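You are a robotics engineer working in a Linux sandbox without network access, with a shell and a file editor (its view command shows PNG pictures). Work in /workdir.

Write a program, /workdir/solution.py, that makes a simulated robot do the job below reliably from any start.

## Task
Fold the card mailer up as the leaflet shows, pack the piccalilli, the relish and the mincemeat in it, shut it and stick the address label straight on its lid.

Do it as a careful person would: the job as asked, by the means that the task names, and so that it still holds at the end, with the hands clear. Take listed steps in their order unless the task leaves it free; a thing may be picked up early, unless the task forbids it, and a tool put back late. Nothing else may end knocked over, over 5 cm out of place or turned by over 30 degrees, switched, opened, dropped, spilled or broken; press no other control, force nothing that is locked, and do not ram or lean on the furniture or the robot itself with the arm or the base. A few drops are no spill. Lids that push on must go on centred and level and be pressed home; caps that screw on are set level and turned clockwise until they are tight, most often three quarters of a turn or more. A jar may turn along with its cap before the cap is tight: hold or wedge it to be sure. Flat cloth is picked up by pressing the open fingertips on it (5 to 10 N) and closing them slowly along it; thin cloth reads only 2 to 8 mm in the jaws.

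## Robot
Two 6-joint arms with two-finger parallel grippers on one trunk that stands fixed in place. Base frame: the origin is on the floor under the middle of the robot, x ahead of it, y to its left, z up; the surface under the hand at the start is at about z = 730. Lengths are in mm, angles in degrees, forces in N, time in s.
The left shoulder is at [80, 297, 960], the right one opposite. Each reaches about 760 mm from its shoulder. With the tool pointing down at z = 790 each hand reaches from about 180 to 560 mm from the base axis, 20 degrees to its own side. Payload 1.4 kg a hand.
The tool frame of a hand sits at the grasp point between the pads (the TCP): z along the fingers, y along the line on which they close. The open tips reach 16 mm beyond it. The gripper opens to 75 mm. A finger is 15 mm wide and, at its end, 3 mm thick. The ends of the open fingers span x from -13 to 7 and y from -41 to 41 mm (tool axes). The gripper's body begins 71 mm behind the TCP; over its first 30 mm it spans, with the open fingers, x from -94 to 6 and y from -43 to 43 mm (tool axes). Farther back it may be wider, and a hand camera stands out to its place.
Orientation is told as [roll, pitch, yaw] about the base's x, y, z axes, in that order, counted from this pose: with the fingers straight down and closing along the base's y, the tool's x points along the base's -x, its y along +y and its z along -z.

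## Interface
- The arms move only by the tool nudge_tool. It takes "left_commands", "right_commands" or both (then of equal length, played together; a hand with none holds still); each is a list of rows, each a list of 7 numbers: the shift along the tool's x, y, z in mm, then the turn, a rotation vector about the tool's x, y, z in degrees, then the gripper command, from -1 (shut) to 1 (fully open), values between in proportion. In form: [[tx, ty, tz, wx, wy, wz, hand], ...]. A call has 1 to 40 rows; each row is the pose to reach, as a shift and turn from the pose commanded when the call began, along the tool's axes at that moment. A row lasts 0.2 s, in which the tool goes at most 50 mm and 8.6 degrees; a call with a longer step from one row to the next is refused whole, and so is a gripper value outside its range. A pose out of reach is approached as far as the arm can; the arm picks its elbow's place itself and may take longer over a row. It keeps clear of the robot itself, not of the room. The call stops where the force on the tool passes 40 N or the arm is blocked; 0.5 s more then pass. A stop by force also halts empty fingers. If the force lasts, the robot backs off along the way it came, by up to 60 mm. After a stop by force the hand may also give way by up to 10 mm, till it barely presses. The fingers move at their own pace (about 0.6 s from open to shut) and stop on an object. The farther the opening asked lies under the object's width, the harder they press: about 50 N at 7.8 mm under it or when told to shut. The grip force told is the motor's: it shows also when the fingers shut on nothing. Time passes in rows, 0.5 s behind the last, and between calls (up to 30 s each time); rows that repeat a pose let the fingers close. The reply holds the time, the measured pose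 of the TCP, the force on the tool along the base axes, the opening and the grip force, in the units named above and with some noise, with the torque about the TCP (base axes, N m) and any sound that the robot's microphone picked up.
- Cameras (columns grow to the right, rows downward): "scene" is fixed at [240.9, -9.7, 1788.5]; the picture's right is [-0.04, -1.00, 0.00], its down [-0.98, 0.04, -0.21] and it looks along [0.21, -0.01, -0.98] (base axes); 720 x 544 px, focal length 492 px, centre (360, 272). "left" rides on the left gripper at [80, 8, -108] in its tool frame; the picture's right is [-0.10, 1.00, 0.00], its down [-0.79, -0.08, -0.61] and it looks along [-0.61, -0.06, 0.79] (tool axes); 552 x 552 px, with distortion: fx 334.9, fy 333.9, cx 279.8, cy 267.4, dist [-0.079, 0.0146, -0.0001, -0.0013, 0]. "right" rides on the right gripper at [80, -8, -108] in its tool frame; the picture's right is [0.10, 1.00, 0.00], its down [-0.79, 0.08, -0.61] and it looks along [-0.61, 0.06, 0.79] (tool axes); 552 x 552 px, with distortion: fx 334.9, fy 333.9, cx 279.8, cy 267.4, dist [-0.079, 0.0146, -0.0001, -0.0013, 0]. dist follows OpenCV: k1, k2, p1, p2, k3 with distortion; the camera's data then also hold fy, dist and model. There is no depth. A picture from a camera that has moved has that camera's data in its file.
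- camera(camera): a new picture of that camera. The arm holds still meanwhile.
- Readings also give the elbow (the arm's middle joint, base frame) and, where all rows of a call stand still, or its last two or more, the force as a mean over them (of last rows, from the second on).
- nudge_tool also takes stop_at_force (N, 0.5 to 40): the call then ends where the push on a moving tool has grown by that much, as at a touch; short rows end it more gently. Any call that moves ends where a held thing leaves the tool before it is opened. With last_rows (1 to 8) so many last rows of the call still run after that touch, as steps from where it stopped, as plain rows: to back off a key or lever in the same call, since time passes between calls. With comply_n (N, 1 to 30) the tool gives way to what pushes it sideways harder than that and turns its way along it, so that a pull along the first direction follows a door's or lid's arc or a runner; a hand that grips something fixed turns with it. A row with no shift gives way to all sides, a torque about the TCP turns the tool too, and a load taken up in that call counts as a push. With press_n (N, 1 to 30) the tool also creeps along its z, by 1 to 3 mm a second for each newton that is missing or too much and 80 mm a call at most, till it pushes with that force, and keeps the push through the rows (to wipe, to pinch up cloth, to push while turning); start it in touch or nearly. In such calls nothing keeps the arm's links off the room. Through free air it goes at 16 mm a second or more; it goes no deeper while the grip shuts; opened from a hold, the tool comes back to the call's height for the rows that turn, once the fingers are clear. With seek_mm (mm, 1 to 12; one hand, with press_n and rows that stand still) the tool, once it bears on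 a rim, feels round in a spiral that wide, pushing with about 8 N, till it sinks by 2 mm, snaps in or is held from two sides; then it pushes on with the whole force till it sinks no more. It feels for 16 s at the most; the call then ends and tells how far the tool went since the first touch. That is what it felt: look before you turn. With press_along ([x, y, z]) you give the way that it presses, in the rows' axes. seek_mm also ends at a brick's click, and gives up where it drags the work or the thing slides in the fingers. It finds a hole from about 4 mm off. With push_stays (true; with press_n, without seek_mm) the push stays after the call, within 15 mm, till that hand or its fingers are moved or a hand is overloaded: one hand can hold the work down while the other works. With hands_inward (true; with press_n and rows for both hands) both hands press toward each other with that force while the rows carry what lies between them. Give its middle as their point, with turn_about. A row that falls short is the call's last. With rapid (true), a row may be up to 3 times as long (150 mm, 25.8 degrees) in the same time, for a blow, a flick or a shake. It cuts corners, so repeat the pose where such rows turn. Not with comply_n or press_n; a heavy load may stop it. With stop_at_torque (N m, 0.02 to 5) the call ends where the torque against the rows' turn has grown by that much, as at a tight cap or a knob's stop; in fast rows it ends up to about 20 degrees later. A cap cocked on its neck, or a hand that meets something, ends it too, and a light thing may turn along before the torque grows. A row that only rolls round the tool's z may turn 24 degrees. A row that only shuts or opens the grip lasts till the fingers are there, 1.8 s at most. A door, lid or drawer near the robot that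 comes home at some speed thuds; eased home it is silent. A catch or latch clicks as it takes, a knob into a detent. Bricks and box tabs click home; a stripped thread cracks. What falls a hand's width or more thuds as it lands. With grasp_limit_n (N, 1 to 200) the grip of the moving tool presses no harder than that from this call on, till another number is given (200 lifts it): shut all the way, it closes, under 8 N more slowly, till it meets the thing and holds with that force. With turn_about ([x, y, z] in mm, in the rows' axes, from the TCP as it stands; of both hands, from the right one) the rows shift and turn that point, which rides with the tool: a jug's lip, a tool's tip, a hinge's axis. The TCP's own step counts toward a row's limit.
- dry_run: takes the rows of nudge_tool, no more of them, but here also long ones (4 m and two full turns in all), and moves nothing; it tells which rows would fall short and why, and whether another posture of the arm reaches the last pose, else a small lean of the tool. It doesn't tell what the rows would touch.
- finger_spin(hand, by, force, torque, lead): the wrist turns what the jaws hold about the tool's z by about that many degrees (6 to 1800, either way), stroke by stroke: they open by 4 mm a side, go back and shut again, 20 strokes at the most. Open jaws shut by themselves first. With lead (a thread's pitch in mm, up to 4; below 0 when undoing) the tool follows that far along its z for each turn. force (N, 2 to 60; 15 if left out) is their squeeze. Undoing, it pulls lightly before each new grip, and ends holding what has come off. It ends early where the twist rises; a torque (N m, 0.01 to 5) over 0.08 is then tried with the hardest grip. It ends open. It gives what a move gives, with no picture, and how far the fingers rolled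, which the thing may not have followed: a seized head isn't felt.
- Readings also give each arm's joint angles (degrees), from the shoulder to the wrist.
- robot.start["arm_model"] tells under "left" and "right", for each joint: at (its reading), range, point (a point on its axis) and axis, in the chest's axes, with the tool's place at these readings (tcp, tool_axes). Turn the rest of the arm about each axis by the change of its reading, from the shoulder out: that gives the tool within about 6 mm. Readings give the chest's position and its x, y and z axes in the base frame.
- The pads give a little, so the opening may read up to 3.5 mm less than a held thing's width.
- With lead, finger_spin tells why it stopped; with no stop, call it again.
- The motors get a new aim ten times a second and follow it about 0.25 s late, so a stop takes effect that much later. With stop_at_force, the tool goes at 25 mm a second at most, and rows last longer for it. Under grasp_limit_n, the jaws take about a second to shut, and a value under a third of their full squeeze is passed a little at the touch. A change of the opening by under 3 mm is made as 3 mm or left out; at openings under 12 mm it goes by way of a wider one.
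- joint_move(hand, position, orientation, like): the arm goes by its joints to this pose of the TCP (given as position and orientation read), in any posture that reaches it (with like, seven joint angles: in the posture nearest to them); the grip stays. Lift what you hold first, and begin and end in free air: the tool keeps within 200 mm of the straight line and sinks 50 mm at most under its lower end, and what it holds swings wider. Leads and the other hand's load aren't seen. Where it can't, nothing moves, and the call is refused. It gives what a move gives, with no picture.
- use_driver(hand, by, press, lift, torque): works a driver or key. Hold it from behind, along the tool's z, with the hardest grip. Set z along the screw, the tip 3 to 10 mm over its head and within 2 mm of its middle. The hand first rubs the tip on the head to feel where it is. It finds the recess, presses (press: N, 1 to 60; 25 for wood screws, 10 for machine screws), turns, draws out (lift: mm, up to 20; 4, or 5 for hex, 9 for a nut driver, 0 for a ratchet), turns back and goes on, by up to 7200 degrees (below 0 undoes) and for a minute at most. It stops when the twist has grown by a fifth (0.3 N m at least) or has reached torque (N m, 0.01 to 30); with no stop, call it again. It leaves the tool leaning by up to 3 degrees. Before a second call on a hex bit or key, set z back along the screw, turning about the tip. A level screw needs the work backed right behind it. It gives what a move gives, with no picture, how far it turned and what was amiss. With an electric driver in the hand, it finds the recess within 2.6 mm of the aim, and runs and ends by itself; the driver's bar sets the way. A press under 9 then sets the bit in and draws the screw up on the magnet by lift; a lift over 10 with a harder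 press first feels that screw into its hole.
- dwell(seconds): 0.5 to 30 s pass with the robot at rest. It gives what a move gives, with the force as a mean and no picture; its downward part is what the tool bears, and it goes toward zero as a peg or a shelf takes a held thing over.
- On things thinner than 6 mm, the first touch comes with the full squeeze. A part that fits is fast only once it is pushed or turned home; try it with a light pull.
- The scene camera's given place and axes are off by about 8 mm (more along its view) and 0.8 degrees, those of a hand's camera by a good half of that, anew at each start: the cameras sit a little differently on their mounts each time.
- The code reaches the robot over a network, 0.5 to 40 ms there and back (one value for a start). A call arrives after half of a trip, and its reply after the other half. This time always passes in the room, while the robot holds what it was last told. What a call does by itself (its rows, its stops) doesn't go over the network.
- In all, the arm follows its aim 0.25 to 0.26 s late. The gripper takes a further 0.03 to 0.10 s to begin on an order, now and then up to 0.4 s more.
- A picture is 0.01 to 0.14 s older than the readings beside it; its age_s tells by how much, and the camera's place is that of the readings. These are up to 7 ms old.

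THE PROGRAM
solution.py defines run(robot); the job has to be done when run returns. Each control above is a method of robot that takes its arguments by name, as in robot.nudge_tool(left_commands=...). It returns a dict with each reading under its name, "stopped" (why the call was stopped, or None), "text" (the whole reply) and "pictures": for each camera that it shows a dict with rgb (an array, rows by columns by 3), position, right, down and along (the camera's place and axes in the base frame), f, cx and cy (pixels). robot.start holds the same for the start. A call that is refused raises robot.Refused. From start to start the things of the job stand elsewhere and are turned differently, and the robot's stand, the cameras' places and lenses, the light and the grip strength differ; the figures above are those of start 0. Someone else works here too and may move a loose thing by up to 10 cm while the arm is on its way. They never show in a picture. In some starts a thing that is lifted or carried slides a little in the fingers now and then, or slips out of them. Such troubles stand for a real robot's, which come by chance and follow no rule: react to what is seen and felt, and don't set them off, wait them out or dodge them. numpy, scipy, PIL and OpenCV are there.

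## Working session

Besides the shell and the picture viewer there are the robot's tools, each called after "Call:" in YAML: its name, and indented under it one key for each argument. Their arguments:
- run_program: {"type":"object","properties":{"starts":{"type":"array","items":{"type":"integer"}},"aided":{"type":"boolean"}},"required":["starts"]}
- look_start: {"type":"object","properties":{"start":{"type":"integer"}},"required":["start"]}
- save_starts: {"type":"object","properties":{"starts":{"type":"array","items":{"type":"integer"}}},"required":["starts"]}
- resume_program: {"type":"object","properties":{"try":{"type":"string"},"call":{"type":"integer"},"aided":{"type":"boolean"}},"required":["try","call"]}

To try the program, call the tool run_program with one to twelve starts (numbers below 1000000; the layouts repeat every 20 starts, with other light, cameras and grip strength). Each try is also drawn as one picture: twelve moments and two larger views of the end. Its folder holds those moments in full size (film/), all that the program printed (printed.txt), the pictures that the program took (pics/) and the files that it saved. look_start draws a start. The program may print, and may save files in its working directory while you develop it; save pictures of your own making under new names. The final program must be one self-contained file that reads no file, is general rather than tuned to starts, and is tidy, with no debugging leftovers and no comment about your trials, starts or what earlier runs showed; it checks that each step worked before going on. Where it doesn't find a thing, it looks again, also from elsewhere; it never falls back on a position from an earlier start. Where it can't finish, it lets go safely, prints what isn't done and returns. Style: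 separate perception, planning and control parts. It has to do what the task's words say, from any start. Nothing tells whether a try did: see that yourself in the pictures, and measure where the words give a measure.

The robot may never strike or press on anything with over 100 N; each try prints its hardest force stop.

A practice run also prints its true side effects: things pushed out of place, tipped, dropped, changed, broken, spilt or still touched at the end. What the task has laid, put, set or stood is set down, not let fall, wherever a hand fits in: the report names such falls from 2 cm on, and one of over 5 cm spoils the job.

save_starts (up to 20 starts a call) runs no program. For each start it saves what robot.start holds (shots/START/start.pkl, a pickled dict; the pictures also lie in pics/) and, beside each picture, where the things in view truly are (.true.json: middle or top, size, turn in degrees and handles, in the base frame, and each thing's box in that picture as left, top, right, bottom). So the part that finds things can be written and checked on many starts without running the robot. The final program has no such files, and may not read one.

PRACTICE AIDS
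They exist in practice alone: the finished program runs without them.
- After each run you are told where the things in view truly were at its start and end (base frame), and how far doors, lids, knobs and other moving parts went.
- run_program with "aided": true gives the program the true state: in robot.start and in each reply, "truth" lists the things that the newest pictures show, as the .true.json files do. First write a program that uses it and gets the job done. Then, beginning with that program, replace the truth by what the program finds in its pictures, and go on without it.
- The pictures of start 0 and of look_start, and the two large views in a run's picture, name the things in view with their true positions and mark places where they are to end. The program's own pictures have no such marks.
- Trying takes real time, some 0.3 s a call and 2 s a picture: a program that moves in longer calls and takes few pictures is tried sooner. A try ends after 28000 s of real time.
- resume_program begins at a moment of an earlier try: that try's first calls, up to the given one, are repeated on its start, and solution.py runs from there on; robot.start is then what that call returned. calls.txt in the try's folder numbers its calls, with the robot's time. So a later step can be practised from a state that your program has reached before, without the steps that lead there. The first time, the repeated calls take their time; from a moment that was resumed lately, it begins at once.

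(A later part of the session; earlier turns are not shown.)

```bash
cd /workdir && sed -n 451,900p src/e_job.py
```

```text
        holder, mailer = self.rig.other(arm), self.mailer
        ends = self.open_ears(side)
        strokes = [ear_stroke(mailer, side, end, 155 if end == "back" else 150) for end in ends]
        holds = pressing(mailer, "base", (-20, 0, 20), holder.side * vec(0, 25, 50), 16)
        hold, paths = self.plan_hold([self.stroke(arm, touches) for touches in strokes], holds)
        self.hold(holder, hold, 16)
        for end, touches, tools in zip(ends, strokes, paths):
            self.go(arm, drawn_back(tools[0], 50), 44)
            self.reach(arm, touches[:1], tools[:1])
            self.reach(arm, touches[1:-2], tools[1:-2], 9)
            self.sweep(arm, touches[-2:], tools[-2:])
            self.set_crease(arm, 3)
            self.back_off(arm, tools[-2:-4:-1] + [drawn_back(tools[-3], 50)])
            trace(self, arm, "off")
            self.mailer = self.mailer.bent({f"{side} {end} ear": 88})
        self.let_go(holder)
        self.observe({f"{side} {end} ear": 85 for end in ends})

    def right_back_wall(self):
        """Pushes the back wall upright, so that its ears lie low enough for the side walls to go over them."""
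        arm, holder, touches = self.right, self.left, lid_push(self.mailer, (135, -55), 98)
        hold, (tools,) = self.plan_hold([self.stroke(arm, touches)], pressing(self.mailer, "base", (-22, -8), (20, 45), 12))
        self.hold(holder, hold, 12)
        self.go(arm, drawn_back(tools[0], 40), 0)
        self.reach(arm, touches[:1], tools[:1])
        self.sweep(arm, touches[1:], tools[1:])
        self.set_crease(arm, 4)
        self.back_off(arm, [tools[0], drawn_back(tools[0], 40)], 6)
        self.let_go(holder)
        self.observe({"back wall": 89})

    def side_strokes(self, side, mailer):
        arm = self.rig.arms[side]
        turns = gripping(mailer.direction("base", Y), -Z, range(-40, 41, 5), range(-56, 57, 4))
        return [self.stroke(arm, side_touches(mailer, side, -22, roll_steps(mailer, side)), turns, turning=22),
                self.stroke(arm, [wall_top_touch(mailer, side)])]

    def roll_side_wall(self, side, strokes, paths):
        """While the other hand holds the mailer, takes a side flap up, rolls it over the ears and presses it home."""
        arm = self.rig.arms[side]
        rig, holder, mailer, clicks = self.rig, self.rig.other(arm), self.mailer, self.rig.clicks
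        (rolling, (top,)), (tools, (press,)) = (stroke.touches for stroke in strokes), paths
        if mailer.angles[side + " outer wall"] < 22:
            self.carry(holder, heeled(mailer, side, 8.5).place)
        self.go(arm, drawn_back(tools[0], 55), rolling[0].width)
        self.reach(arm, rolling[:2], tools[:2])
        self.carry(holder, mailer.place, 4)
        drift = self.drift(holder)
        for touch, tool in zip(rolling[2:-1], tools[2:-1]):
            self.reach(arm, [touch], [shifted(tool, drift)], 8)
            trace(self, arm, " roll")
            if arm.width > touch.width + 8:
                raise Trouble("the flap is caught between the fingers")
            if np.linalg.norm(touch.push[:2]) > 1.5:
                arm.insist()
            else:
                arm.trim = arm.trim / 2
        arm.tip = fingertip(0, 0)
        self.lock_side_wall(arm, tools[-1], rolling[-1].width, clicks)
        self.release(arm, 30, 65)
        trace(self, arm, "released")
        self.mailer, press = rolled(self.mailer, side, 90, 180), shifted(press, self.drift(holder))
        self.go(arm, shifted(press, 12 * Z), top.width)
        rig.settle(arm)
        self.reach(arm, [top._replace(push=-2 * Z), top], [press] * 2, 6)
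        trace(self, arm, "pressed")
        self.let_go(arm)

    def lock_side_wall(self, arm, tool, width, clicks):
        """Squeezes the rolled wall shut and strokes it downward, till its tab clicks into the floor."""
        rig = self.rig
        for _ in range(3):
            pinch = shifted(tool, self.drift(rig.other(arm)))
            rig.move(arm, pinch, width=0, rest=5, grasp_limit_n=200)
            trace(self, arm, "squeeze")
            rig.grip(arm, width)
            if rig.clicks == clicks:
                rig.drive(arm, [shifted(pinch, 20 * Z), pinch] * 2, [3 * Z, -4 * Z] * 2, 5, rest=2)
                trace(self, arm, "rub")
            if rig.clicks > clicks:
                break

    def fold_side(self, side):
        """Folds a side wall while the other hand holds the mailer by the front wall, or by the other side wall."""
        arm, holder = self.rig.arms[side], self.rig.arms[other_side(side)]
        mailer, last = self.mailer.bent({"front wall": 90}), is_locked(self.mailer, holder.hand)
        place = packing_place(self.board) if last else work_place(self.board, mailer)
        there = mailer.moved(clear_of_jars(place, self.jars.values(), arm.side))
        strokes, self.last_roll = self.side_strokes(side, there), (side, self.rig.clicks)
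        self.roll_side_wall(side, strokes, self.bring(holder, there, strokes, ["side" if last else "front"], 6))
        if last:
            self.go(arm, watch_pose(arm, self.mailer.moved(place)), 75)
            self.idle.add(arm)
            self.carry(holder, place)
        self.put_down(holder)
        self.observe(side_angles(side, 90, 180))

    def lean_back(self, angle, expected):
        """Pushes the upright lid back, out of the hands' way. The back wall leans with it unless a side wall holds it."""
        arm, holder, touches = self.right, self.left, lid_back(self.mailer, angle)
        spots = ("base", (-22, -8), (20, 45)) if held_square(self.mailer) else ("left outer wall", (-20, 0), (160, 180))
        hold, (tools,) = self.plan_hold([self.stroke(arm, touches)], pressing(self.mailer, *spots, 14))
        self.hold(holder, hold, 14)
        self.go(arm, drawn_back(tools[0], 30), 0)
        self.sweep(arm, touches, tools)
        self.set_crease(arm, 2)
        self.back_off(arm, tools[-2:0:-1])
        self.let_go(holder)
        self.observe(expected)

    # ------------------------------------------------------------------ the jars

    def places(self):
        """Where the blank lies, and will lie while it is folded."""
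        shapes = (self.mailer.bent(angles) for angles in ({}, {"back wall": 45}, {"front wall": 90, "back wall": 90}))
        return [self.mailer.place] + [work_place(self.board, shape) for shape in shapes]

    def jar_moves(self, arm, name, goal):
        """The poses in which to take a jar and to set it down at a goal, and their cost."""
        jar = self.jars.pop(name)
        room = self.room()
        self.jars[name] = jar
        (picks, first), (places, second) = jar_grasps(arm, jar, 64, room, 35 * Z), jar_grasps(arm, goal, 56, room, OVER_WALL)
        best = (first + second).argmin()
        trace_plan(arm, first[best] + second[best], [picks[best], places[best]])
        return picks[best], places[best], first[best] + second[best]

    def take_jar(self, arm, name, pick):
        """Grips a jar and lifts it a little; returns by how much it sits off the grasp point, in the tool's axes."""
        rig, planned = self.rig, self.jars[name]
        arm.tip = 0 * Z
        self.go(arm, drawn_back(pick, 65), 64)
        rig.settle(arm, 2)
        standing, view = planned[2, 2] > 0.7 and planned[2, 3] < CARD_Z + 20, rig.look(arm)
        lost = standing and self.see_jar([view], name, worst=25) == np.inf
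        moved = apply(self.jars.get(name, planned), JAR_GRIP) - apply(planned, JAR_GRIP)
        sight = unit(planned[:3, 3] - view.pose[:3, 3])
        off = (moved - sight * (moved @ sight)) * (1, 1, 0)
        if lost or np.linalg.norm(moved) > 22 or np.linalg.norm(off) > 14:
            raise Trouble(f"the {name} is no longer where it was")
        pick = shifted(pick, off)
        rig.creep(arm, [drawn_back(pick, 40), drawn_back(pick, 18), pick])
        rig.grip(arm, 0, grasp_limit_n=30)
        trace(self, arm, "gripped")
        off = -arm.miss @ pick[:3, :3] * (1, 0, 1)
        self.carried = (arm, pick)
        self.jars.pop(name, None)
        rig.move(arm, shifted(pick, (BOARD_Z + 18 - min(planned[2, 3], BOARD_Z)) * Z), step=8)
        self.check_held(arm, name)
        return off

    def check_held(self, arm, name):
        if arm.width < 30:
            self.carried, self.jars[name] = None, pose(None, (*self.rig.last_stop(arm)[:2], BOARD_Z))
            raise Trouble(f"the {name} is not in the hand")

    def set_jar_down(self, arm, place):
        self.rig.drive(arm, [place], [-3 * Z], 8, rest=3)
        trace(self, arm, "set")
        self.rig.grip(arm, 52, grasp_limit_n=200)
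        self.carried = None
        self.back_off(arm, [shifted(place, 40 * Z), drawn_back(shifted(place, 40 * Z), 30)])

    def move_aside(self, name):
        self.locate(name)
        arm = self.nearer_arm(self.jars[name][:3, 3])
        goal = free_spot(arm, self.jars[name], self.board, self.places(), self.things())
        pick, place, cost = self.jar_moves(arm, name, goal)
        if not np.isfinite(cost):
            raise Trouble(f"the {name} is out of reach")
        place = place @ pose(None, -self.take_jar(arm, name, pick))
        self.go(arm, shifted(place, 16 * Z), 42, 33)
        self.check_held(arm, name)
        self.set_jar_down(arm, place)
        self.jars[name] = goal
        self.idle.add(arm)
        self.see_jar([self.rig.look(arm)], name)

    def pack(self, name):
        self.locate(name)
        if name not in self.jars:
            return
        rig, arm, mailer = self.rig, self.nearer_arm(self.jars[name][:3, 3]), self.mailer
        goal = mailer.place @ pose(None, (*JAR_SLOTS[name], 0))
        pick, place, cost = self.jar_moves(arm, name, goal)
        if cost > 60 or over_edge(self.board, self.jars[name][:3, 3]):
            return self.move_aside(name)
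        self.make_room(arm, place, shifted(place, OVER_WALL))
        place = place @ pose(None, -self.take_jar(arm, name, pick))
        beside = shifted(place, mailer.direction("base", Y) * (arm.side * 140 - JAR_SLOTS[name][1]))
        if abs(apply(inverse(mailer.place), arm.at)[1]) > 200:
            self.go(arm, shifted(beside, 24 * Z), 42, 33)
            self.check_held(arm, name)
            rig.move(arm, shifted(beside, OVER_WALL), shifted(place, OVER_WALL))
        else:
            self.go(arm, shifted(place, OVER_WALL), 42, 33)
        rig.settle(arm)
        self.check_held(arm, name)
        rig.creep(arm, [shifted(place, height * Z) for height in (76, 60, 45, 28, 12)])
        self.check_held(arm, name)
        self.set_jar_down(arm, place)
        self.jars[name], view = goal, rig.look(arm)
        for each in [name, *mailer.contents]:
            self.see_jar([view], each, worst=12)
        self.observe()

    # ------------------------------------------------------------------ shutting

    def twist(self, arm, tools):
        """Grips a flap, folds it through these poses, and lets it go half way back."""
        rig = self.rig
        arm.tip = fingertip(0, 0)
        self.go(arm, drawn_back(tools[0], 45), 48)
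        rig.move(arm, tools[0], step=12)
        rig.settle(arm, 2)
        rig.grip(arm, 0)
        trace(self, arm, "gripped")
        rig.drive(arm, tools[1:], np.zeros((len(tools) - 1, 3)), rest=4)
        trace(self, arm, "twisted")
        self.back_off(arm, tools[-2:1:-1])
        self.release(arm, 30, 45)
        trace(self, arm, "off")

    def fold_wing(self, side):
        arm, name = self.rig.arms[side], side + " lid wing"
        holder = self.rig.other(arm)
        there = self.mailer.moved(packing_place(self.board, -42) if side == "left" else SHUTTING_PLACE)
        strokes = [self.stroke(arm, *wing_plough(there, side), upright=0, turning=6)]
        if there.angles[name] < 40:
            shapes = [there.bent({name: angle}) for angle in np.linspace(max(there.angles[name], 16), 114, 6)]
            strokes.append(Twist(arm, name, there, shapes, self.things()))
        paths = self.bring(holder, there, strokes, ["front", "side"], 14)
        self.carry(holder, there.place, 14)
        self.observe(arms=[arm])
        tools, *twisting = [[self.mailer.frames["lid"] @ inverse(there.frames["lid"]) @ tool for tool in path] for path in paths]
        if twisting:
            self.twist(arm, *twisting)
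            self.mailer = self.mailer.bent({name: 58})
        self.go(arm, drawn_back(tools[0], 15), 36)
        self.sweep(arm, strokes[0].touches, tools)
        self.rig.move(arm, shifted(tools[-1], self.mailer.direction("lid", -4 * Z)), width=22, rest=4)
        self.set_crease(arm, 3)
        self.rig.move(arm, shifted(arm.wanted, self.mailer.direction("lid", 15 * Z)), width=70, step=5, rest=1)
        self.release(arm, 70, 85)
        trace(self, arm, "off")
        self.put_down(holder)
        self.observe({name: 90})

    def fold_tuck(self):
        arm, holder, mailer = self.right, self.left, self.mailer
        shapes = [mailer.bent({"lid": lid, "tuck flap": tuck})
                  for lid, tuck in np.linspace((mailer.angles["lid"], max(mailer.angles["tuck flap"], 16)), (-42, 108), 6)]
        hold, (tools,) = self.plan_hold([Twist(arm, "tuck flap", mailer, shapes, self.things())], by_rim(mailer, "left", 14))
        self.hold(holder, hold, 14)
        self.twist(arm, tools)
        self.let_go(holder)
        self.observe({"tuck flap": 57})

    def open_lid(self):
        """Swings a lid back that has not gone in."""
        arm, holder, touches = self.right, self.left, opening_stroke(self.mailer, -1)
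        hold, (tools,) = self.plan_hold([self.stroke(arm, touches, turning=30)], by_rim(self.mailer, "left", 16))
        self.go(arm, drawn_back(tools[0], 50), 60)
        self.hold(holder, hold, 16)
        self.sweep(arm, touches, tools)
        self.set_crease(arm, 3)
        self.back_off(arm, tools[-2:-5:-1] + [drawn_back(tools[-4], 55)])
        self.let_go(holder)
        self.observe({"lid": -20})

    def shut(self):
        arm, holder, mailer = self.right, self.left, self.mailer
        stroke = self.stroke(arm, *shutting_stroke(mailer, -20, 1), turning=22)
        hold, (tools,) = self.plan_hold([stroke], by_rim(mailer, "left", 16))
        touches, last = stroke.touches, -len(SHUTTING)
        self.go(arm, shifted(tools[0], 30 * Z), 36)
        self.hold(holder, hold, 16)
        self.reach(arm, touches[:1], tools[:1])
        self.rig.settle(arm, 2)
        self.sweep(arm, touches[1:last], tools[1:last])
        for touch, tool in zip(touches[last:], tools[last:]):
            self.reach(arm, [touch], [tool], 6)
            trace(self, arm, " down")
        self.rig.drive(arm, tools[-1:], [-14 * Z], rest=4)
        self.set_crease(arm, 5)
        self.let_go(arm)
        self.let_go(holder)
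        self.observe({"lid": 90, "tuck flap": 90})

    # ------------------------------------------------------------------ the label

    def take_label(self):
        rig, arm = self.rig, self.right
        if not (self.see_label([self.look_down(arm, self.label[:3, 3], 230)]) or self.see_label(self.look_everywhere())):
            raise Trouble("the label is not on its feeder")
        grasp, back = shifted(self.label @ LABEL_GRASP, 4 * Z), self.label[:3, :3] @ -heading(LABEL_HEADING)
        arm.tip = fingertip(0, 0)
        self.go(arm, shifted(grasp, 50 * back), 44)
        rig.settle(arm)
        rig.creep(arm, [shifted(grasp, far * back) for far in (30, 14, 0)])
        trace(self, arm, "at")
        rig.grip(arm, 0)
        rig.move(arm, shifted(grasp, vec(-5, 0, 45)), step=5)
        trace(self, arm, "got")

    def stick_label(self):
        """One hand lays the label on the lid; the other holds it there while the first draws out from under it."""
        rig, arm, helper, mailer = self.rig, self.right, self.left, self.mailer
        laid = mailer.place @ pose(None, LABEL_SPOT) @ inverse(LABEL_SLIDE) @ LABEL_GRASP
        axes = mailer.place[:3, :3] @ tool_axes(-70, 25, -70)
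        presses = [pose(axes, apply(mailer.place, LABEL_SPOT + (x, y, 2)) - axes @ fingertip(0, 0))
                   for x, y in ((18, 25), (0, 0), (-18, -28), (18, -28), (-18, 28))]
        self.take_label()
        self.go(arm, shifted(laid, 50 * Z), 0, 40)
        rig.settle(arm)
        self.see_held_label(self.watch([helper]))
        rig.move(arm, shifted(laid, 5 * Z), step=4)
        rig.grip(arm, 8)
        self.hold(helper, presses[0], 8)
        rig.move(arm, shifted(arm.wanted, mailer.direction("base", 6 * Z - 40 * heading(30))), step=3)
        self.stow(arm)
        for tool in presses[1:]:
            rig.drive(helper, [helper.wanted, shifted(helper.wanted, 10 * Z), shifted(tool, 10 * Z), tool, tool],
                      [0 * Z] * 4 + [-10 * Z], rest=3)
        self.let_go(helper)
        self.observe()
        top = mailer.point("base", *LABEL_SPOT)
        label = find_label(self.watch([helper]) + [self.look_down(arm, top, 260)], top[2])
        if label is None:
            raise Trouble("the label is not on the lid")
        self.label = label
        trace_note("label", untwist(inverse(self.mailer.place) @ label).round(1))

    def see_held_label(self, views):
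        if white_share(views[0], self.right.pose @ LABEL_IN_HAND, self.mailer) < 0.35:
            raise Trouble("the label is not in the hand")

    # ------------------------------------------------------------------ the order of the steps

    def wall_steps(self):
        """The steps that raise the front and back walls."""
        mailer, tries, place = self.mailer, self.tries, work_place(self.board, self.mailer)
        front, back = mailer.angles["front wall"], mailer.angles["back wall"]
        deeper = tries["fold the back wall"] < 3 and not (tries["lean the back wall"] or tries["fold the right ears"])
        steps = [(f"move the {name} aside", back < 25 and in_the_way(jar[:3, 3], self.places()), self.move_aside, name)
                 for name, jar in self.jars.items()]
        return steps + [
            ("push the blank", front < 6 and mailer.place[0, 3] < NEAREST_X, self.push_blank),
            ("raise the front edge", front < 6, self.raise_front_edge),
            ("raise the lid", back < 25, self.raise_lid),
            ("fold the front wall", front < (62 if back < 62 else 50), self.fold_front_wall),
            ("draw the blank", back < 62 and astray(mailer.place, place, 1 + tries["draw the blank"] / 3), self.draw_mailer, place),
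            ("fold the back wall", back < (86 if deeper else 58), self.fold_back_wall)]

    def side_steps(self):
        """The steps that close the tray's sides. A rolled wall whose tab has not clicked is pressed home again."""
        mailer, back = self.mailer, self.mailer.angles["back wall"]
        rolls = {side: self.tries[f"fold the {side} wall"] for side in ("right", "left")}
        loose = [side for side in rolls if not is_locked(mailer, side)]
        silent = [side for side in rolls if side not in loose and self.last_roll == (side, self.rig.clicks) and rolls[side] < 4]
        righted = self.last_step == "right the back wall"
        upright_lid = len(loose) < 2 and not silent and abs(mailer.angles["lid"]) <= 15
        crowded = back > 85 and not self.tries["fold the right ears"] and self.tries["lean the back wall"] < 3
        steps = [("lean the back wall", crowded, self.lean_back, -36, {"back wall": 76})]
        steps += [(f"fold the {side} ears", self.open_ears(side), self.fold_ears, side) for side in loose]
        steps += [("right the back wall", back < 76 if righted else back < 87 or silent and loose, self.right_back_wall),
                  ("lean the lid back", upright_lid and self.jars, self.lean_back, -60, {"lid": -28})]
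        return steps + [(f"fold the {side} wall", True, self.fold_side, side) for side in silent + sorted(loose, key=rolls.get)]

    def steps(self):
        """What is still to be done, in its order: the name and the action of each step."""
        mailer, angle, packing = self.mailer, self.mailer.angles, packing_place(self.board)
        shut = angle["lid"] > 82
        steps = self.wall_steps() + self.side_steps()
        steps += [("open the lid again", not shut and angle["lid"] > 15 and not is_tucked(mailer), self.open_lid),
                  ("put the tray in place", self.jars and astray(mailer.place, packing, 3), self.draw_mailer, packing)]
        steps += [(f"pack the {name}", name not in mailer.contents, self.pack, name) for name in JARS]
        steps += [(f"fold the {side} wing", not shut and angle[side + " lid wing"] < 80, self.fold_wing, side) for side in SIDES]
        steps += [("fold the tuck flap", not shut and angle["tuck flap"] < 44, self.fold_tuck),
                  ("shut the lid", not shut, self.shut),
                  ("stick the label on", np.linalg.norm((self.label - mailer.place)[:2, 3]) > 100, self.stick_label)]
        return [(name, partial(*action)) for name, needed, *action in steps if needed]

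    def retreat(self):
        """Puts back a jar that is being carried, lets go of the card and takes both hands off it."""
        for arm in {self.left, self.right} - self.idle:
            try:
                if self.carried and self.carried[0] is arm:
                    pick = self.carried[1]
                    self.rig.move(arm, shifted(arm.wanted, 40 * Z), shifted(pick, 70 * Z), shifted(pick, 16 * Z))
                    self.set_jar_down(arm, pick)
                else:
                    self.back_off(arm, [arm.wanted])
                    self.release(arm, 0, 45)
            except Exception as trouble:
                print(f"Could not draw back: {trouble}.")

    def work(self):
        """Does the first step that is still to be done, and again, till none is left or one keeps failing."""
        unsure = False
        while self.steps():
            name, action = self.steps()[0]
            self.tries[name] += 1
            if self.tries[name] > 12:
                return
            try:
                if unsure:
                    unsure = False
                    self.observe()
                else:
                    trace_step(self, name)
                    self.last_step = name
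                    action()
            except Exception as trouble:
                trace_error(trouble)
                print(f"Could not {name}: {trouble}.")
                self.retreat()
                unsure = True

    def withdraw(self):
        for arm in (self.left, self.right):
            try:
                self.stow(arm)
            except Exception as trouble:
                print(f"Could not stow a hand: {trouble}.")


def run(robot):
    job = Job(robot)
    try:
        job.survey()
        job.explore()
    except Exception as trouble:
        print(f"Nothing is done: {trouble}.")
        return
    job.work()
    job.withdraw()
    left = [name for name, _ in job.steps()]
    print("Not done: " + "; ".join(left) + "." if left else "The mailer is folded, packed, shut and labelled.")
```

```bash
cd /workdir && cat src/a_geom.py; cat lay.py
```

```text
import math
import re
from collections import Counter, namedtuple
from functools import lru_cache, partial

import numpy as np
import cv2
from scipy.optimize import least_squares
from scipy.sparse.csgraph import dijkstra
from scipy.spatial.transform import Rotation

# ======================================================================
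# Geometry
# ======================================================================

X, Y, Z = np.eye(3)
HANDS = ("left", "right")
TABLE_Z, BOARD_Z, CARD_Z, FEEDER_Z = 730.0, 739.0, 742.0, 814.0
TOOL_DOWN = np.diag([-1.0, 1.0, -1.0])


def vec(*values):
    return np.array(values, float)


def unit(v):
    v = np.asarray(v, float)
    return v / np.linalg.norm(v)


def turn(axis, degrees):
    return cv2.Rodrigues(unit(axis) * np.radians(degrees))[0]


def rotvec(matrix):
    return Rotation.from_matrix(matrix).as_rotvec(degrees=True)


def from_rotvec(degrees):
    return cv2.Rodrigues(np.radians(np.asarray(degrees, float)))[0]


def pose(rotation=None, position=(0, 0, 0)):
    out = np.eye(4)
    if rotation is not None:
        out[:3, :3] = rotation
    out[:3, 3] = position
    return out


def inverse(t):
    return pose(t[:3, :3].T, -t[:3, :3].T @ t[:3, 3])


def apply(t, points):
    return np.asarray(points, float) @ t[:3, :3].T + t[:3, 3]


def shifted(t, by):
    return pose(None, by) @ t


def twist(values):
    """The pose with this shift (mm) and rotation vector (degrees)."""
    return pose(from_rotvec(values[3:6]), values[:3])


def untwist(t):
    return np.r_[t[:3, 3], rotvec(t[:3, :3])]


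def about(point, axis, degrees):
    r = turn(axis, degrees)
    return pose(r, point - r @ point)


def blend(a, b, share):
    step = rotvec(a[:3, :3].T @ b[:3, :3])
    return pose(a[:3, :3] @ from_rotvec(step * share), a[:3, 3] + (b[:3, 3] - a[:3, 3]) * share)


def flat_pose(x, y, yaw, z=0.0):
    return pose(turn(Z, yaw), (x, y, z))


def heading(degrees):
    return vec(np.cos(np.radians(degrees)), np.sin(np.radians(degrees)), 0)


def tool_axes(spin=0.0, lean=0.0, toward=0.0):
    """Fingers down, spun about the vertical, then leant so that they point toward a heading."""
    return turn(np.cross(heading(toward), Z), lean) @ turn(Z, spin) @ TOOL_DOWN


class Block:
    """A box-shaped obstacle."""

    def __init__(self, frame, xs, ys, zs):
        low, high = np.sort(np.array([xs, ys, zs], float), 1).T
        self.frame, self.half = frame @ pose(None, (low + high) / 2), (high - low) / 2

    def distance(self, points):
        d = np.abs((points - self.frame[:3, 3]) @ self.frame[:3, :3]) - self.half
        return np.sqrt(np.sum(np.maximum(d, 0) ** 2, -1)) + np.minimum(d.max(-1), 0)

    def edges(self, spacing):
        axes = [np.linspace(-h, h, int(2 * h / spacing) + 2) for h in self.half]
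        grid = np.stack(np.meshgrid(*axes), -1).reshape(-1, 3)
        return apply(self.frame, grid[(np.abs(grid) == self.half).sum(1) >= 2])


def screws(points, axes):
    """For each axis through a point, how a pose changes as it turns about that axis."""
    out = np.zeros((len(axes), 4, 4))
    out[:, :3, :3] = np.cross(np.eye(3), axes[:, None])
    out[:, :3, 3] = np.cross(points, axes)
    return out


class Kinematics:
    """Forward and inverse kinematics of one arm, from the robot's arm model."""

    JOINTS = [0, 1, 3, 4, 5, 6]
    RADII = vec(32, 32, 32, 32, 46, 40, 40, 40, 40)

    def __init__(self, model, chest):
        self.at = np.array(model["at"])[self.JOINTS]
        self.range = np.array(model["range"])[self.JOINTS]
        self.points = apply(chest, np.array(model["point"])[self.JOINTS])
        self.axes = np.array([unit(a) for a in np.array(model["axis"])[self.JOINTS] @ chest[:3, :3].T])
        self.screws = screws(self.points, self.axes)
        axes = Rotation.from_matrix(np.array(model["tool_axes"]).T).as_matrix()
        self.tool = chest @ pose(axes, model["tcp"])
        self.base, shoulder, elbow, wrist = self.points[:4]
        centre = self.points[5] + self.axes[5] * ((self.points[4] - self.points[5]) @ self.axes[5])
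        self.centre = apply(inverse(self.tool), centre)
        self.shoulder = vec(np.linalg.norm((shoulder - self.base)[:2]), shoulder[2])
        self.links = [np.linalg.norm(b - a) for a, b in ((shoulder, elbow), (elbow, wrist), (wrist, centre))]
        self.zero = self.angles(self.tool)
        self.signs = np.sign([(self.angles(self.forward(self.at + step)) - self.zero) @ step for step in np.eye(6)])

    def chain(self, q):
        """The tool's pose, and a point on each joint's axis and its direction."""
        angles = np.radians(q - self.at)[..., None, None]
        turns = np.eye(4) + np.sin(angles) * self.screws + (1 - np.cos(angles)) * (self.screws @ self.screws)
        for i in range(1, 6):
            turns[..., i, :, :] = turns[..., i - 1, :, :] @ turns[..., i, :, :]
        points, axes = (np.einsum("...kij,kj->...ki", turns[..., :3, :3], v) for v in (self.points, self.axes))
        return turns[..., 5, :, :] @ self.tool, points + turns[..., :3, 3], axes

    def forward(self, q):
        return self.chain(q)[0]

    def angles(self, t):
        """The arm's angles for tool poses, elbow up; beyond its reach the elbow's comes out below zero."""
        upper, fore, hand = self.links
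        r = t[..., :3, :3]
        dx, dy, dz = (r @ self.centre + t[..., :3, 3] - (self.base[0], self.base[1], self.shoulder[1])).T
        swing = np.arctan2(dy, dx)
        c, s = np.cos(swing), np.sin(swing)
        side = c * r[..., 1, :].T - s * r[..., 0, :].T
        pitch = np.arctan2(c * r[..., 0, 2] + s * r[..., 1, 2], -r[..., 2, 2])
        far = np.hypot(dx, dy) - self.shoulder[0] - hand * np.sin(pitch)
        high = dz + hand * np.cos(pitch)
        bend = (far * far + high * high - upper * upper - fore * fore) / (2 * upper * fore)
        elbow = np.arccos(np.clip(bend, -1, 1)) + np.minimum(1 - bend, 0)
        raised = np.arctan2(high, far) + np.arctan2(fore * np.sin(elbow), upper + fore * np.cos(elbow))
        return np.degrees([swing, raised, elbow, pitch - raised + elbow, np.arcsin(np.clip(side[2], -1, 1)),
                           np.arctan2(side[0], side[1])]).T

    def solve(self, t):
        return self.at + self.signs * (self.angles(t) - self.zero)

    def slack(self, q):
        """Degrees to the nearest joint limit; a nearly straight or tightly folded elbow counts as one."""
        elbow = q[..., 2]
        return np.minimum(np.minimum(q - self.range[:, 0], self.range[:, 1] - q).min(-1),
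                          np.minimum(np.maximum(elbow - 22, elbow / 3), 160 - elbow))

    def forearm(self, t):
        """The middles of balls (see RADII) that stand for the wrist, its motor and the forearm, for each tool pose."""
        swing, raised, elbow, wrist = np.radians(self.angles(t)).T[:4, :, None]
        slope, pitch = raised - elbow, wrist + raised - elbow
        ahead = np.cos(swing) * X + np.sin(swing) * Y
        centre = t[:, :3, :3] @ self.centre + t[:, :3, 3]
        up, out = Z * np.cos(pitch) - ahead * np.sin(pitch), Z * np.sin(pitch) + ahead * np.cos(pitch)
        joint, along = centre + self.links[2] * up, ahead * np.cos(slope) + Z * np.sin(slope)
        return np.stack([centre, centre + 36 * out, centre + 70 * out, centre + 37 * up - 10 * out]
                        + [joint - back * along for back in (-8, 50, 100, 160, 220)], 1)

    def weight(self, q):
        """The torque of the arm's own weight on each joint (N m), roughly."""
        tool, points, axes = self.chain(q)
        masses = ((0.8, apply(tool, (-44, 0, -90)), 6), (0.4, points[4], 4),
                  (1.0, points[2:4].mean(0), 3), (1.4, points[1:3].mean(0), 2))
        torque = np.zeros(6)
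        for mass, place, count in masses:
            arms = place - points[:count]
            torque[:count] += 0.00981 * mass * (axes[:count, 1] * arms[:, 0] - axes[:count, 0] * arms[:, 1])
        return torque


# ----------------------------------------------------------------------
# The mailer: its origin is the middle of its floor's upper face, x points to the lid, y to the left
# ----------------------------------------------------------------------

THICK = 3.0
SIDES = {"left": 1, "right": -1}


def other_side(side):
    return "left" if side == "right" else "right"


def mirrored(half):
    half = np.array(half, float)
    return np.vstack([half, half[::-1] * (1, -1)])


def lift(points, z=0.0):
    return np.c_[points, np.full(len(points), z)]


def along_outline(outline, spacing, shortest=0.0):
    """Points along a closed outline, and its direction at each."""
    points, tangents = [], []
    for a, b in zip(outline, np.roll(outline, -1, 0)):
        length = np.linalg.norm(b - a)
        if length > max(shortest, 1e-6):
            count = max(1, int(length / spacing))
            share = (np.arange(count) + 0.5) / count
            points.append(a + share[:, None] * (b - a))
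            tangents.append(np.tile((b - a) / length, (count, 1)))
    return np.vstack(points), np.vstack(tangents)


class Panel:
    """A piece of the blank, as it lies flat, and the crease by which it hangs on its parent."""

    def __init__(self, parent, crease, outward, outline):
        self.parent, self.outward = parent, np.asarray(outward, float)
        self.hinge = self.outward * crease - Z * THICK / 2
        self.axis = np.cross(self.outward, Z)
        self.outline = np.array(outline, float)
        low, high = self.outline.min(0), self.outline.max(0)
        grid = np.mgrid[low[0] + 6:high[0]:13, low[1] + 6:high[1]:13].reshape(2, -1).T
        self.cloud = lift(np.vstack([along_outline(self.outline, 7.0)[0], grid[self.covers(grid)]]), -THICK / 2)

    def covers(self, points):
        a, b = self.outline, np.roll(self.outline, -1, 0)
        x, y = points[:, :1], points[:, 1:2]
        beside = (a[:, 1] > y) != (b[:, 1] > y)
        cut = a[:, 0] + (y - a[:, 1]) * (b[:, 0] - a[:, 0]) / np.where(a[:, 1] == b[:, 1], 1, b[:, 1] - a[:, 1])
        return np.sum(beside & (x < cut), 1) % 2 == 1


def cut_panels():
    ear = np.array([(52.9, 87.4), (52.9, 130), (58.3, 134.3), (86.1, 134.3), (100.5, 109.3), (102, 87.4)])
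    wing = np.array([(106, 79), (108.1, 86.9), (111.4, 93.8), (117.3, 101.2), (126.4, 109.3), (137.3, 116.6),
                     (148.5, 122.9), (181.4, 122.9), (196.9, 79)])
    outer = mirrored([(90.7, 52.7), (143.8, 52.7)])[:, ::-1]
    top = mirrored([(143.8, 48.9), (150.6, 48.5)])[:, ::-1]
    inner = mirrored([(150.6, 48.5), (200.7, 45.7), (200.7, 9.5), (203.6, 9)])[:, ::-1]
    panels = {
        "base": Panel(None, 0, X, mirrored([(-51.5, 90.7), (51.5, 90.7)])),
        "front wall": Panel("base", 51.5, -X, mirrored([(-93.7, 0.1), (-95, 5), (-98.8, 8.9), (-104, 10.3),
                                                        (-104, 87.7), (-51.5, 87.7)])),
        "back wall": Panel("base", 51.5, X, mirrored([(51.5, 87.7), (104, 87.7)])),
        "lid": Panel("back wall", 104, X, mirrored([(104, 79.5), (202, 79.5)])),
        "tuck flap": Panel("lid", 202, X, mirrored([(202, 74.7), (227.9, 74.7), (235.8, 73.2), (243.1, 68.4),
                                                    (248.1, 61.2), (249.7, 52.4)]))}
    for side, s in SIDES.items():
        panels[side + " front ear"] = Panel("front wall", 87.4, s * Y, ear * (-1, s))
        panels[side + " back ear"] = Panel("back wall", 87.4, s * Y, ear * (1, s))
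        panels[side + " lid wing"] = Panel("lid", 79, s * Y, wing * (1, s))
        panels[side + " outer wall"] = Panel("base", 90.7, s * Y, outer * (1, s))
        panels[side + " wall top"] = Panel(side + " outer wall", 143.8, s * Y, top * (1, s))
        panels[side + " inner wall"] = Panel(side + " wall top", 150.6, s * Y, inner * (1, s))
    return panels


PANELS = cut_panels()

JARS = ("piccalilli", "relish", "mincemeat")
JAR_RADIUS, JAR_HEIGHT, JAR_GRIP = 21.0, 38.0, vec(0, 0, 27)
JAR_POINTS = np.array([radius * heading(h) + z * Z for h in range(0, 360, 24)
                       for radius, z in ((JAR_RADIUS, 20), (JAR_RADIUS, JAR_HEIGHT), (13, JAR_HEIGHT))])


class Mailer:
    """The mailer's place, the angles of its creases, and the spots of its floor on which jars stand."""

    def __init__(self, place, angles=None, contents=None):
        self.place, self.contents = place, contents or {}
        self.angles = {**dict.fromkeys(PANELS, 0.0), **(angles or {})}
        self.frames = {"base": place}
        for name, panel in list(PANELS.items())[1:]:
            self.frames[name] = self.frames[panel.parent] @ about(panel.hinge, panel.axis, self.angles[name])

    def bent(self, angles):
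        return Mailer(self.place, {**self.angles, **angles}, self.contents)

    def moved(self, place):
        return Mailer(place, self.angles, self.contents)

    def filled(self, contents):
        return Mailer(self.place, self.angles, contents)

    def point(self, name, *flat):
        return apply(self.frames[name], flat)

    def direction(self, name, flat):
        return self.frames[name][:3, :3] @ flat

    def cloud(self, without=()):
        return np.vstack([apply(self.frames[name], panel.cloud) for name, panel in PANELS.items() if name not in without]
                         + [apply(self.place, JAR_POINTS + (*spot, 0)) for spot in self.contents.values()])

    def on_face(self, name, *flat):
        """A point of a panel's outer face, and the direction in which a push there folds the panel."""
        return self.point(name, *flat, -THICK), self.direction(name, Z)
import x
from x import *
out=[]
lib.trace_plan=lambda arm,cost,*p: out.append(f'{cost:.0f}')
lib.trace_step=lambda job,name: out.append(''.join(w[0] for w in name.split() if w!='the')+':')
x.log=lib.print=lambda *a: out.append('['+' '.join(map(str,a)).strip()[-70:]+']')
for s in map(int,sys.argv[1:]):
    out.clear(); t0=time.time(); job=fake_job(s)
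    try: job.work()
    except Exception: out.append(traceback.format_exc()[-600:])
    print('L',s,' '.join(out).replace(': ',':'),f'sim {job.rig.robot.t:.0f} calls {job.rig.robot.n} cpu {time.time()-t0:.0f}',flush=True)
```

```bash
cd /workdir && sed -n 1,330p src/d_plan.py
```

```text
# ======================================================================
# Planning
# ======================================================================

PLATFORM = Block(np.eye(4), (-200, 162), (-425, 425), (796, 856))
WRIST = vec(-44, 0, -150)
FINGER_SECTIONS = np.array([(16, -8, 7, 3.2), (4, -11, 7, 4), (-8, -16, 7, 6.5), (-20, -22, 7, 10), (-32, -32, 6, 14),
                            (-44, -48, 5, 19), (-56, -72, 4, 25), (-70, -86, 2, 28)], float)


BODY = np.array([[(-94, -43, -101), (6, 43, -71)], [(-74, -30, -196), (-14, 30, -101)],
                 [(64, -22, -126), (94, 22, -96)], [(0, -9, -122), (70, 9, -108)]], np.float32)


def hand_blocks(tool, width):
    blocks = [Block(tool, (-94, 6), (-43, 43), (-101, -71)), Block(tool, (-74, -14), (-30, 30), (-196, -101)),
              Block(tool, (64, 94), (-22, 22), (-126, -96)), Block(tool, (0, 70), (-9, 9), (-122, -108))]
    for side in (-1, 1):
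        for (z0, *_), (z1, x0, x1, thick) in zip(FINGER_SECTIONS[[0, 2, 4]], FINGER_SECTIONS[[1, 3, 6]]):
            blocks.append(Block(tool, (x0, x1), (side * width / 2, side * (width / 2 + thick)), (z0, z1 - 12)))
    return blocks


def finger_points(width):
    return np.array([(x, side * (width / 2 + y), z) for z, x0, x1, thick in FINGER_SECTIONS
                     for x in (x0, x1) for y in (0, thick) for side in (-1, 1)])


BODY_POINTS = np.vstack([block.edges(24) for block in hand_blocks(np.eye(4), 0)[:4]])


@lru_cache(None)
def hand_points(width):
    return np.vstack([finger_points(width), BODY_POINTS])


def platform_gap(tool, width=75.0):
    """How far the hand stays from the platform that carries the arms."""
    points = apply(tool, hand_points(width))
    gaps = PLATFORM.distance(points)
    return np.where(gaps > 0, gaps, points[:, 0] - PLATFORM.frame[0, 3] - PLATFORM.half[0]).min()


def off_platform(tool, width, gap):
    return shifted(tool, max(gap - platform_gap(tool, width), 0) * X)


def box_distance(points, low, high):
    total = 0
    for p, a, b in zip(points, low, high):
        total = total + np.square(np.maximum(np.maximum(a - p, p - b), 0))
    return np.sqrt(total)


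def room_wanted(z):
    """The clearance that a part of the hand should keep: none at the fingertips."""
    return np.clip(0.14 * (6 - z), 0, 12)


def hand_gaps(tools, width, cloud):
    """For each tool pose, by how much the fingers, and the hand's body, clear these points."""
    turns, places = tools[:, :3, :3].astype(np.float32), tools[:, :3, 3].astype(np.float32)
    near = cloud[np.linalg.norm(cloud - places.mean(0), axis=1) < 235 + np.ptp(places, axis=0).max()]
    if not len(near):
        return np.full((2, len(tools)), 99.0)
    x, y, z = np.moveaxis((near.astype(np.float32) - places[:, None]) @ turns, -1, 0)
    y = np.abs(y)
    depth, low_x, _, thick = FINGER_SECTIONS[::-1].T
    outside = np.stack([np.maximum(np.interp(z, depth, low_x) - x, x - 7) * 0.9,
                        np.maximum(width / 2 - y, y - width / 2 - np.interp(z, depth, thick)),
                        np.maximum(z - 16, -71 - z)])
    gap = np.linalg.norm(np.maximum(outside, 0), axis=0) + np.minimum(outside.max(0), 0)
    return (gap - room_wanted(z)).min(1), np.min([box_distance((x, y, z), *ends).min(1) for ends in BODY], 0)


def ball_gaps(balls, points, radii=0.0):
    """For each set of an arm's balls, by how much it clears these points or balls."""
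    squares = (np.sum(balls ** 2, -1)[..., None] + np.sum(points ** 2, -1)[..., None, :]
               - 2 * balls @ np.swapaxes(points, -1, -2))
    apart = np.sqrt(np.abs(squares))
    return (apart - Kinematics.RADII[:, None] - radii).min((1, 2))


def spread(tools, width):
    return hand_points(width) @ tools[:, :3, :3].transpose(0, 2, 1) + tools[:, None, :3, 3]


def arms_margin(arm, tools, width, other):
    """For each tool pose, by how much the arm clears the other arm."""
    balls, points, found = arm.kin.forearm(tools), spread(tools, width), []
    for theirs, hand in zip(other.arm.kin.forearm(other.tools), spread(other.tools, other.width)):
        tips, body = hand_gaps(tools, width, hand)
        found += [tips - 6, body - 15, ball_gaps(balls, hand) - 21, ball_gaps(theirs[None], points) - 21,
                  ball_gaps(balls, theirs, Kinematics.RADII) - 22]
    return np.min(found, 0)


class Room:
    """What a hand has to keep clear of: the mailer in one or more shapes, and points on other things."""

    def __init__(self, mailers, things, without=()):
        cloud = np.vstack([mailer.cloud(without) for mailer in mailers] + [things])
        self.cloud = cloud[np.unique(np.round(cloud / 6), axis=0, return_index=True)[1]]
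        self.sheets = list({(name, frame.round(1).tobytes()): (PANELS[name], inverse(frame))
                            for mailer in mailers for name, frame in mailer.frames.items() if name not in without}.values())

    def pierced(self, tools, width):
        """For each tool pose, whether a finger's shank goes through the card."""
        lines = np.array([[(x0, side * (width / 2 + 2), 6), (x1, side * (width / 2 + 6), -70)]
                          for side in (-1, 1) for x0, x1 in ((4, 2), (-7, -50))])
        found = np.zeros((len(tools), len(lines)), bool)
        for panel, back in self.sheets:
            local = back @ tools
            a, b = np.einsum("nij,lkj->knli", local[:, :3, :3], lines) + local[:, None, :3, 3] + Z * THICK / 2
            through = a[..., 2] * b[..., 2] < 0
            a, b = a[through], b[through]
            found[through] |= panel.covers(a + (b - a) * a[:, 2:] / (a - b)[:, 2:])
        return found.any(1)


def margins(arm, tools, width, room, other=None):
    """For each tool pose, by how much the fingers, and the rest of the arm, clear all things."""
    depths, points, balls = hand_points(width)[:, 2], spread(tools, width), arm.kin.forearm(tools)
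    above = points[..., 2] - BOARD_Z - room_wanted(depths)
    fingers, body = hand_gaps(tools, width, room.cloud)
    fingers = np.minimum(fingers, above[:, depths > -60].min(1)) - 8 * room.pierced(tools, width)
    rest = [body - 12, above[:, depths <= -60].min(1), PLATFORM.distance(points).min(1) - 8,
            (PLATFORM.distance(balls) - Kinematics.RADII).min(1) - 14, ball_gaps(balls, room.cloud[::5]) - 16]
    if other is not None:
        rest.append(arms_margin(arm, tools, width, other))
    return np.array([fingers, np.min(rest, 0)])


def nearness(margin):
    return np.where(margin < -8, np.inf, 0.1 * np.maximum(10 - margin, 0) ** 2)


def strain(arm, tools, width, room, push=0 * Z, care=0.0):
    """What speaks against each tool pose: nearness to things and to the joints' limits."""
    slack = arm.cal.slack(arm.kin.solve(tools))
    cost = np.where(slack < 1.5, np.inf, 0.05 * np.maximum(20 - slack, 0) ** 2 + 15 * np.maximum(4 - slack, 0))
    able = np.flatnonzero(np.isfinite(cost))
    for part in np.array_split(able, len(able) // 100 + 1) if len(able) else ():
        fingers, rest = margins(arm, tools[part], width, room)
        rest = np.minimum(rest, PLATFORM.distance(spread(arm.straining(tools[part], push)[1], width)).min(1) - 12)
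        cost[part] += 1.5 * np.maximum(care - fingers, 0) ** 2 + nearness(rest)
    return cost


def drawn_back(tool, by):
    return tool @ pose(None, -by * Z)


def postures(spins, leans, headings):
    """All these ways of holding the hand."""
    return np.array([tool_axes(spin, lean, toward) for spin in spins for lean in leans
                     for toward in (headings if lean else headings[:1])])


def lean_of(turns):
    return np.degrees(np.arccos(np.clip(-turns[..., 2, 2], -1, 1)))


def fingertip(width, finger, depth=0.0):
    """The middle of one finger (1 or -1), or of both together (0), so far back from its end, in the tool's frame."""
    return vec(0, finger * (width / 2 + 1.6), 16 - depth)


Stance = namedtuple("Stance", "arm tools width")
Touch = namedtuple("Touch", "point into mailer push width finger depth liking", defaults=(0 * Z, 0.0, 0, 0.0, None))


def tip_first(finger, into, beyond=0 * Z, most=0.0):
    """A liking for postures in which a finger meets a face with its end: its shank leans away from the face, or out
    beyond its edge."""
    def cost(turns):
        dx, dy, dz = (into @ turns).T
        back = np.maximum(finger * dy, 0) if finger else np.abs(dy)
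        bulge = 0.39 * np.maximum(-dx, 0) + 0.23 * back - dz + 0.3 * np.minimum(turns[:, :, 2] @ beyond, 0)
        return np.where(bulge <= most, 50 * np.maximum(bulge + 0.15 - most, 0) ** 2, np.inf)
    return cost


def touching(turns, touch):
    """The tool poses, with these axes, in which the finger bears on a point, pushing along a direction."""
    into = np.asarray(touch.into, float)
    reach = np.abs(into @ turns) @ vec(7.5, 1.6 if touch.finger else 3.2 + touch.width / 2, 0)
    tools = np.tile(np.eye(4), (len(turns), 1, 1))
    tools[:, :3, :3] = turns
    tools[:, :3, 3] = touch.point - reach[:, None] * into - turns @ fingertip(touch.width, touch.finger, touch.depth)
    return tools


class Stroke:
    """The ways in which a hand can go through a row of touches, turning by so much at most from one to the next."""

    def __init__(self, arm, touches, turns, things, upright=0.002, turning=35):
        self.arm, self.touches, self.turning = arm, touches, turning
        self.options = []
        for touch in touches:
            cost = upright * lean_of(turns) ** 2 + (touch.liking(turns) if touch.liking else 0)
            tools, cost = touching(turns, touch)[np.isfinite(cost)], cost[np.isfinite(cost)]
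            room = Room([touch.mailer], things)
            cost = cost + strain(arm, tools, touch.width, room, touch.push)
            if touch is touches[0]:
                cost = cost + 0.3 * strain(arm, drawn_back(tools, 40), touch.width, room)
            best = np.argsort(cost)[:min(160, np.isfinite(cost).sum())]
            if not len(best):
                raise Trouble(f"the {arm.hand} hand has no room at {np.round(touch.point)}")
            self.options.append((tools[best], cost[best]))

    def best(self, other=None):
        """The best tool pose for each touch, beside the other arm, and their cost."""
        total, came_from, before = None, [], None
        for touch, (tools, cost) in zip(self.touches, self.options):
            if other is not None:
                cost = cost + nearness(np.minimum(*(arms_margin(self.arm, poses, touch.width, other)
                                                    for poses in self.arm.straining(tools, touch.push))))
            if before is not None:
                trace = np.einsum("aij,bij->ab", before[:, :3, :3], tools[:, :3, :3])
                between = np.degrees(np.arccos(np.clip((trace - 1) / 2, -1, 1)))
                ways = total[:, None] + np.where(between <= self.turning, 0.004 * between ** 2, np.inf)
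                came_from.append(ways.argmin(0))
                cost = cost + ways.min(0)
            total, before = cost, tools
        chosen = [int(total.argmin())]
        for step in came_from[::-1]:
            chosen.append(step[chosen[-1]])
        return [tools[i] for (tools, _), i in zip(self.options, chosen[::-1])], total.min() / math.sqrt(len(chosen))


Holds = namedtuple("Holds", "tools prices force width")


def pressing(mailer, name, xs, ys, force):
    """Ways of holding a panel down with the fingertips, at a price that grows away from the mailer's middle."""
    spots = [(x, y) for x in xs for y in ys]
    tools = np.concatenate([touching(HOLDING, Touch(mailer.point(name, x, y, 0), -Z, None)) for x, y in spots])
    prices = np.repeat([0.003 * (x * x + (abs(y) - min(np.abs(ys))) ** 2) for x, y in spots], len(HOLDING))
    return Holds(tools, prices + 0.012 * lean_of(tools[:, :3, :3]) ** 2, force, 0.0)


def by_walls(mailer, side, walls, force):
    """Ways of gripping upright walls from above: the front wall toward a side, or that side's wall."""
    s = SIDES[side]
    spots = {"front": [(X, -51.5, s * y) for y in (24, 36, 48, 60)], "side": [(Y, x, s * 87.3) for x in (-28, -16, -4)]}
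    tools = np.concatenate([touching(gripping(mailer.direction("base", normal), -Z, range(-48, 49, 8)),
                                     Touch(mailer.point("base", x, y, 19), 0 * Z, None))
                            for wall in walls for normal, x, y in spots[wall]])
    return Holds(tools, 0.004 * lean_of(tools[:, :3, :3]) ** 2, force, 16.0 if "side" in walls else 8.0)


def holding_poses(arm, holds, room, count=14):
    """Good and unlike poses among the holds, with their costs."""
    tools = holds.tools
    cost = holds.prices + strain(arm, shifted(tools, 3 * Z), holds.width, room, -holds.force * Z)
    wrists, found = tools[:, :3, :3] @ WRIST + tools[:, :3, 3], []
    while len(found) < count and cost.min() < 150:
        best = (cost - 0.03 * len(found) * arm.side * wrists[:, 1]).argmin()
        found.append((tools[best], cost[best]))
        cost[(np.linalg.norm(wrists - wrists[best], axis=1) < 30) & (tools[:, :3, 0] @ tools[best, :3, 0] > 0.6)] = np.inf
    return found


def plan_route(arm, goal, width, room, other, load=0.0):
    """Poses that lead through free air to the goal: the shortest way through a web of poses around its two ends."""
    start, pace = arm.wanted, vec(2, 2, 1.5, 1, 1, 0.7)
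    ends = np.array([start, goal])

    def gaps(path):
        fingers, rest = margins(arm, path, width, room, other)
        if load:
            places = path[:, :3, 3]
            nearest = np.minimum(np.linalg.norm(places[:, None] - room.cloud, axis=2).min(1), places[:, 2] - BOARD_Z + 8)
            fingers = np.minimum(fingers, nearest - load)
        return np.array([fingers, rest])

    at_ends = gaps(ends)
    rng = np.random.default_rng(0)
    web = [start, goal, park_pose(arm)]
    web += [shifted(end @ pose(None, -back * Z), up * Z) for end in ends for back in (0, 25, 60) for up in (1, 30, 80)]
    for _ in range(260):
        aside = vec(rng.uniform(-110, 40), arm.side * rng.uniform(-30, 170), rng.uniform(0, 220)) * rng.uniform(0.1, 1)
        between = blend(start, goal, np.clip(rng.uniform(-0.6, 1.6), 0, 1))
        web.append(shifted(between @ twist(np.r_[0, 0, -rng.uniform(0, 50), rng.normal(0, 8, 3)]), aside))
    angles = arm.kin.solve(np.array(web))
    angles = np.vstack([angles[:2], angles[2:][arm.cal.slack(angles[2:]) > 3]])

    def sampled(a, b, step):
        return arm.kin.forward(np.linspace(a, b, int(np.abs((b - a) * pace).max() / step) + 2)[1:])

    def clear(path, wanted):
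        far = np.linalg.norm(path[:, None, :3, 3] - ends[:, :3, 3], axis=2)
        least = np.minimum((at_ends[:, None] - 2 + 0.01 * wanted[0] * far).min(2), wanted[:, None])
        return np.all(gaps(path) >= least, 0)

    for wanted in (vec(14, 6), vec(6, 0), vec(2, -5)):
        nodes = angles[clear(arm.kin.forward(angles), wanted)]
        lengths = np.linalg.norm((nodes[:, None] - nodes) * pace, axis=2) + 3
        checked = np.zeros(lengths.shape, bool)
        for tried in range(260):
            totals, before = dijkstra(lengths ** (1 + tried / 150), indices=1, return_predecessors=True)
            if not np.isfinite(totals[0]):
                break
            path, i = [], 0
            while i != 1:
                j = before[i]
                if not (checked[i, j] or all(clear(sampled(nodes[i], nodes[j], step), wanted).all() for step in (14, 2))):
                    lengths[i, j] = lengths[j, i] = 0
                    break
                checked[i, j] = True
                path, i = path + list(sampled(nodes[i], nodes[j], 5)), j
            else:
                return path
    raise Trouble(f"the {arm.hand} hand finds no free way to {np.round(goal[:3, 3])}")


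def bearing(arm, point):
    return math.degrees(math.atan2(point[1] - arm.kin.base[1], point[0] - arm.kin.base[0]))


def park_pose(arm):
    return pose(tool_axes(arm.side * 45, 10, arm.side * 45), (270, arm.side * 510, 950))


def viewpoint(aim, distance, toward, slope):
    """The tool pose from which the hand's camera looks along a heading, and so steeply down, at a point."""
    axes = tool_axes(toward, 71 - slope, toward)
```

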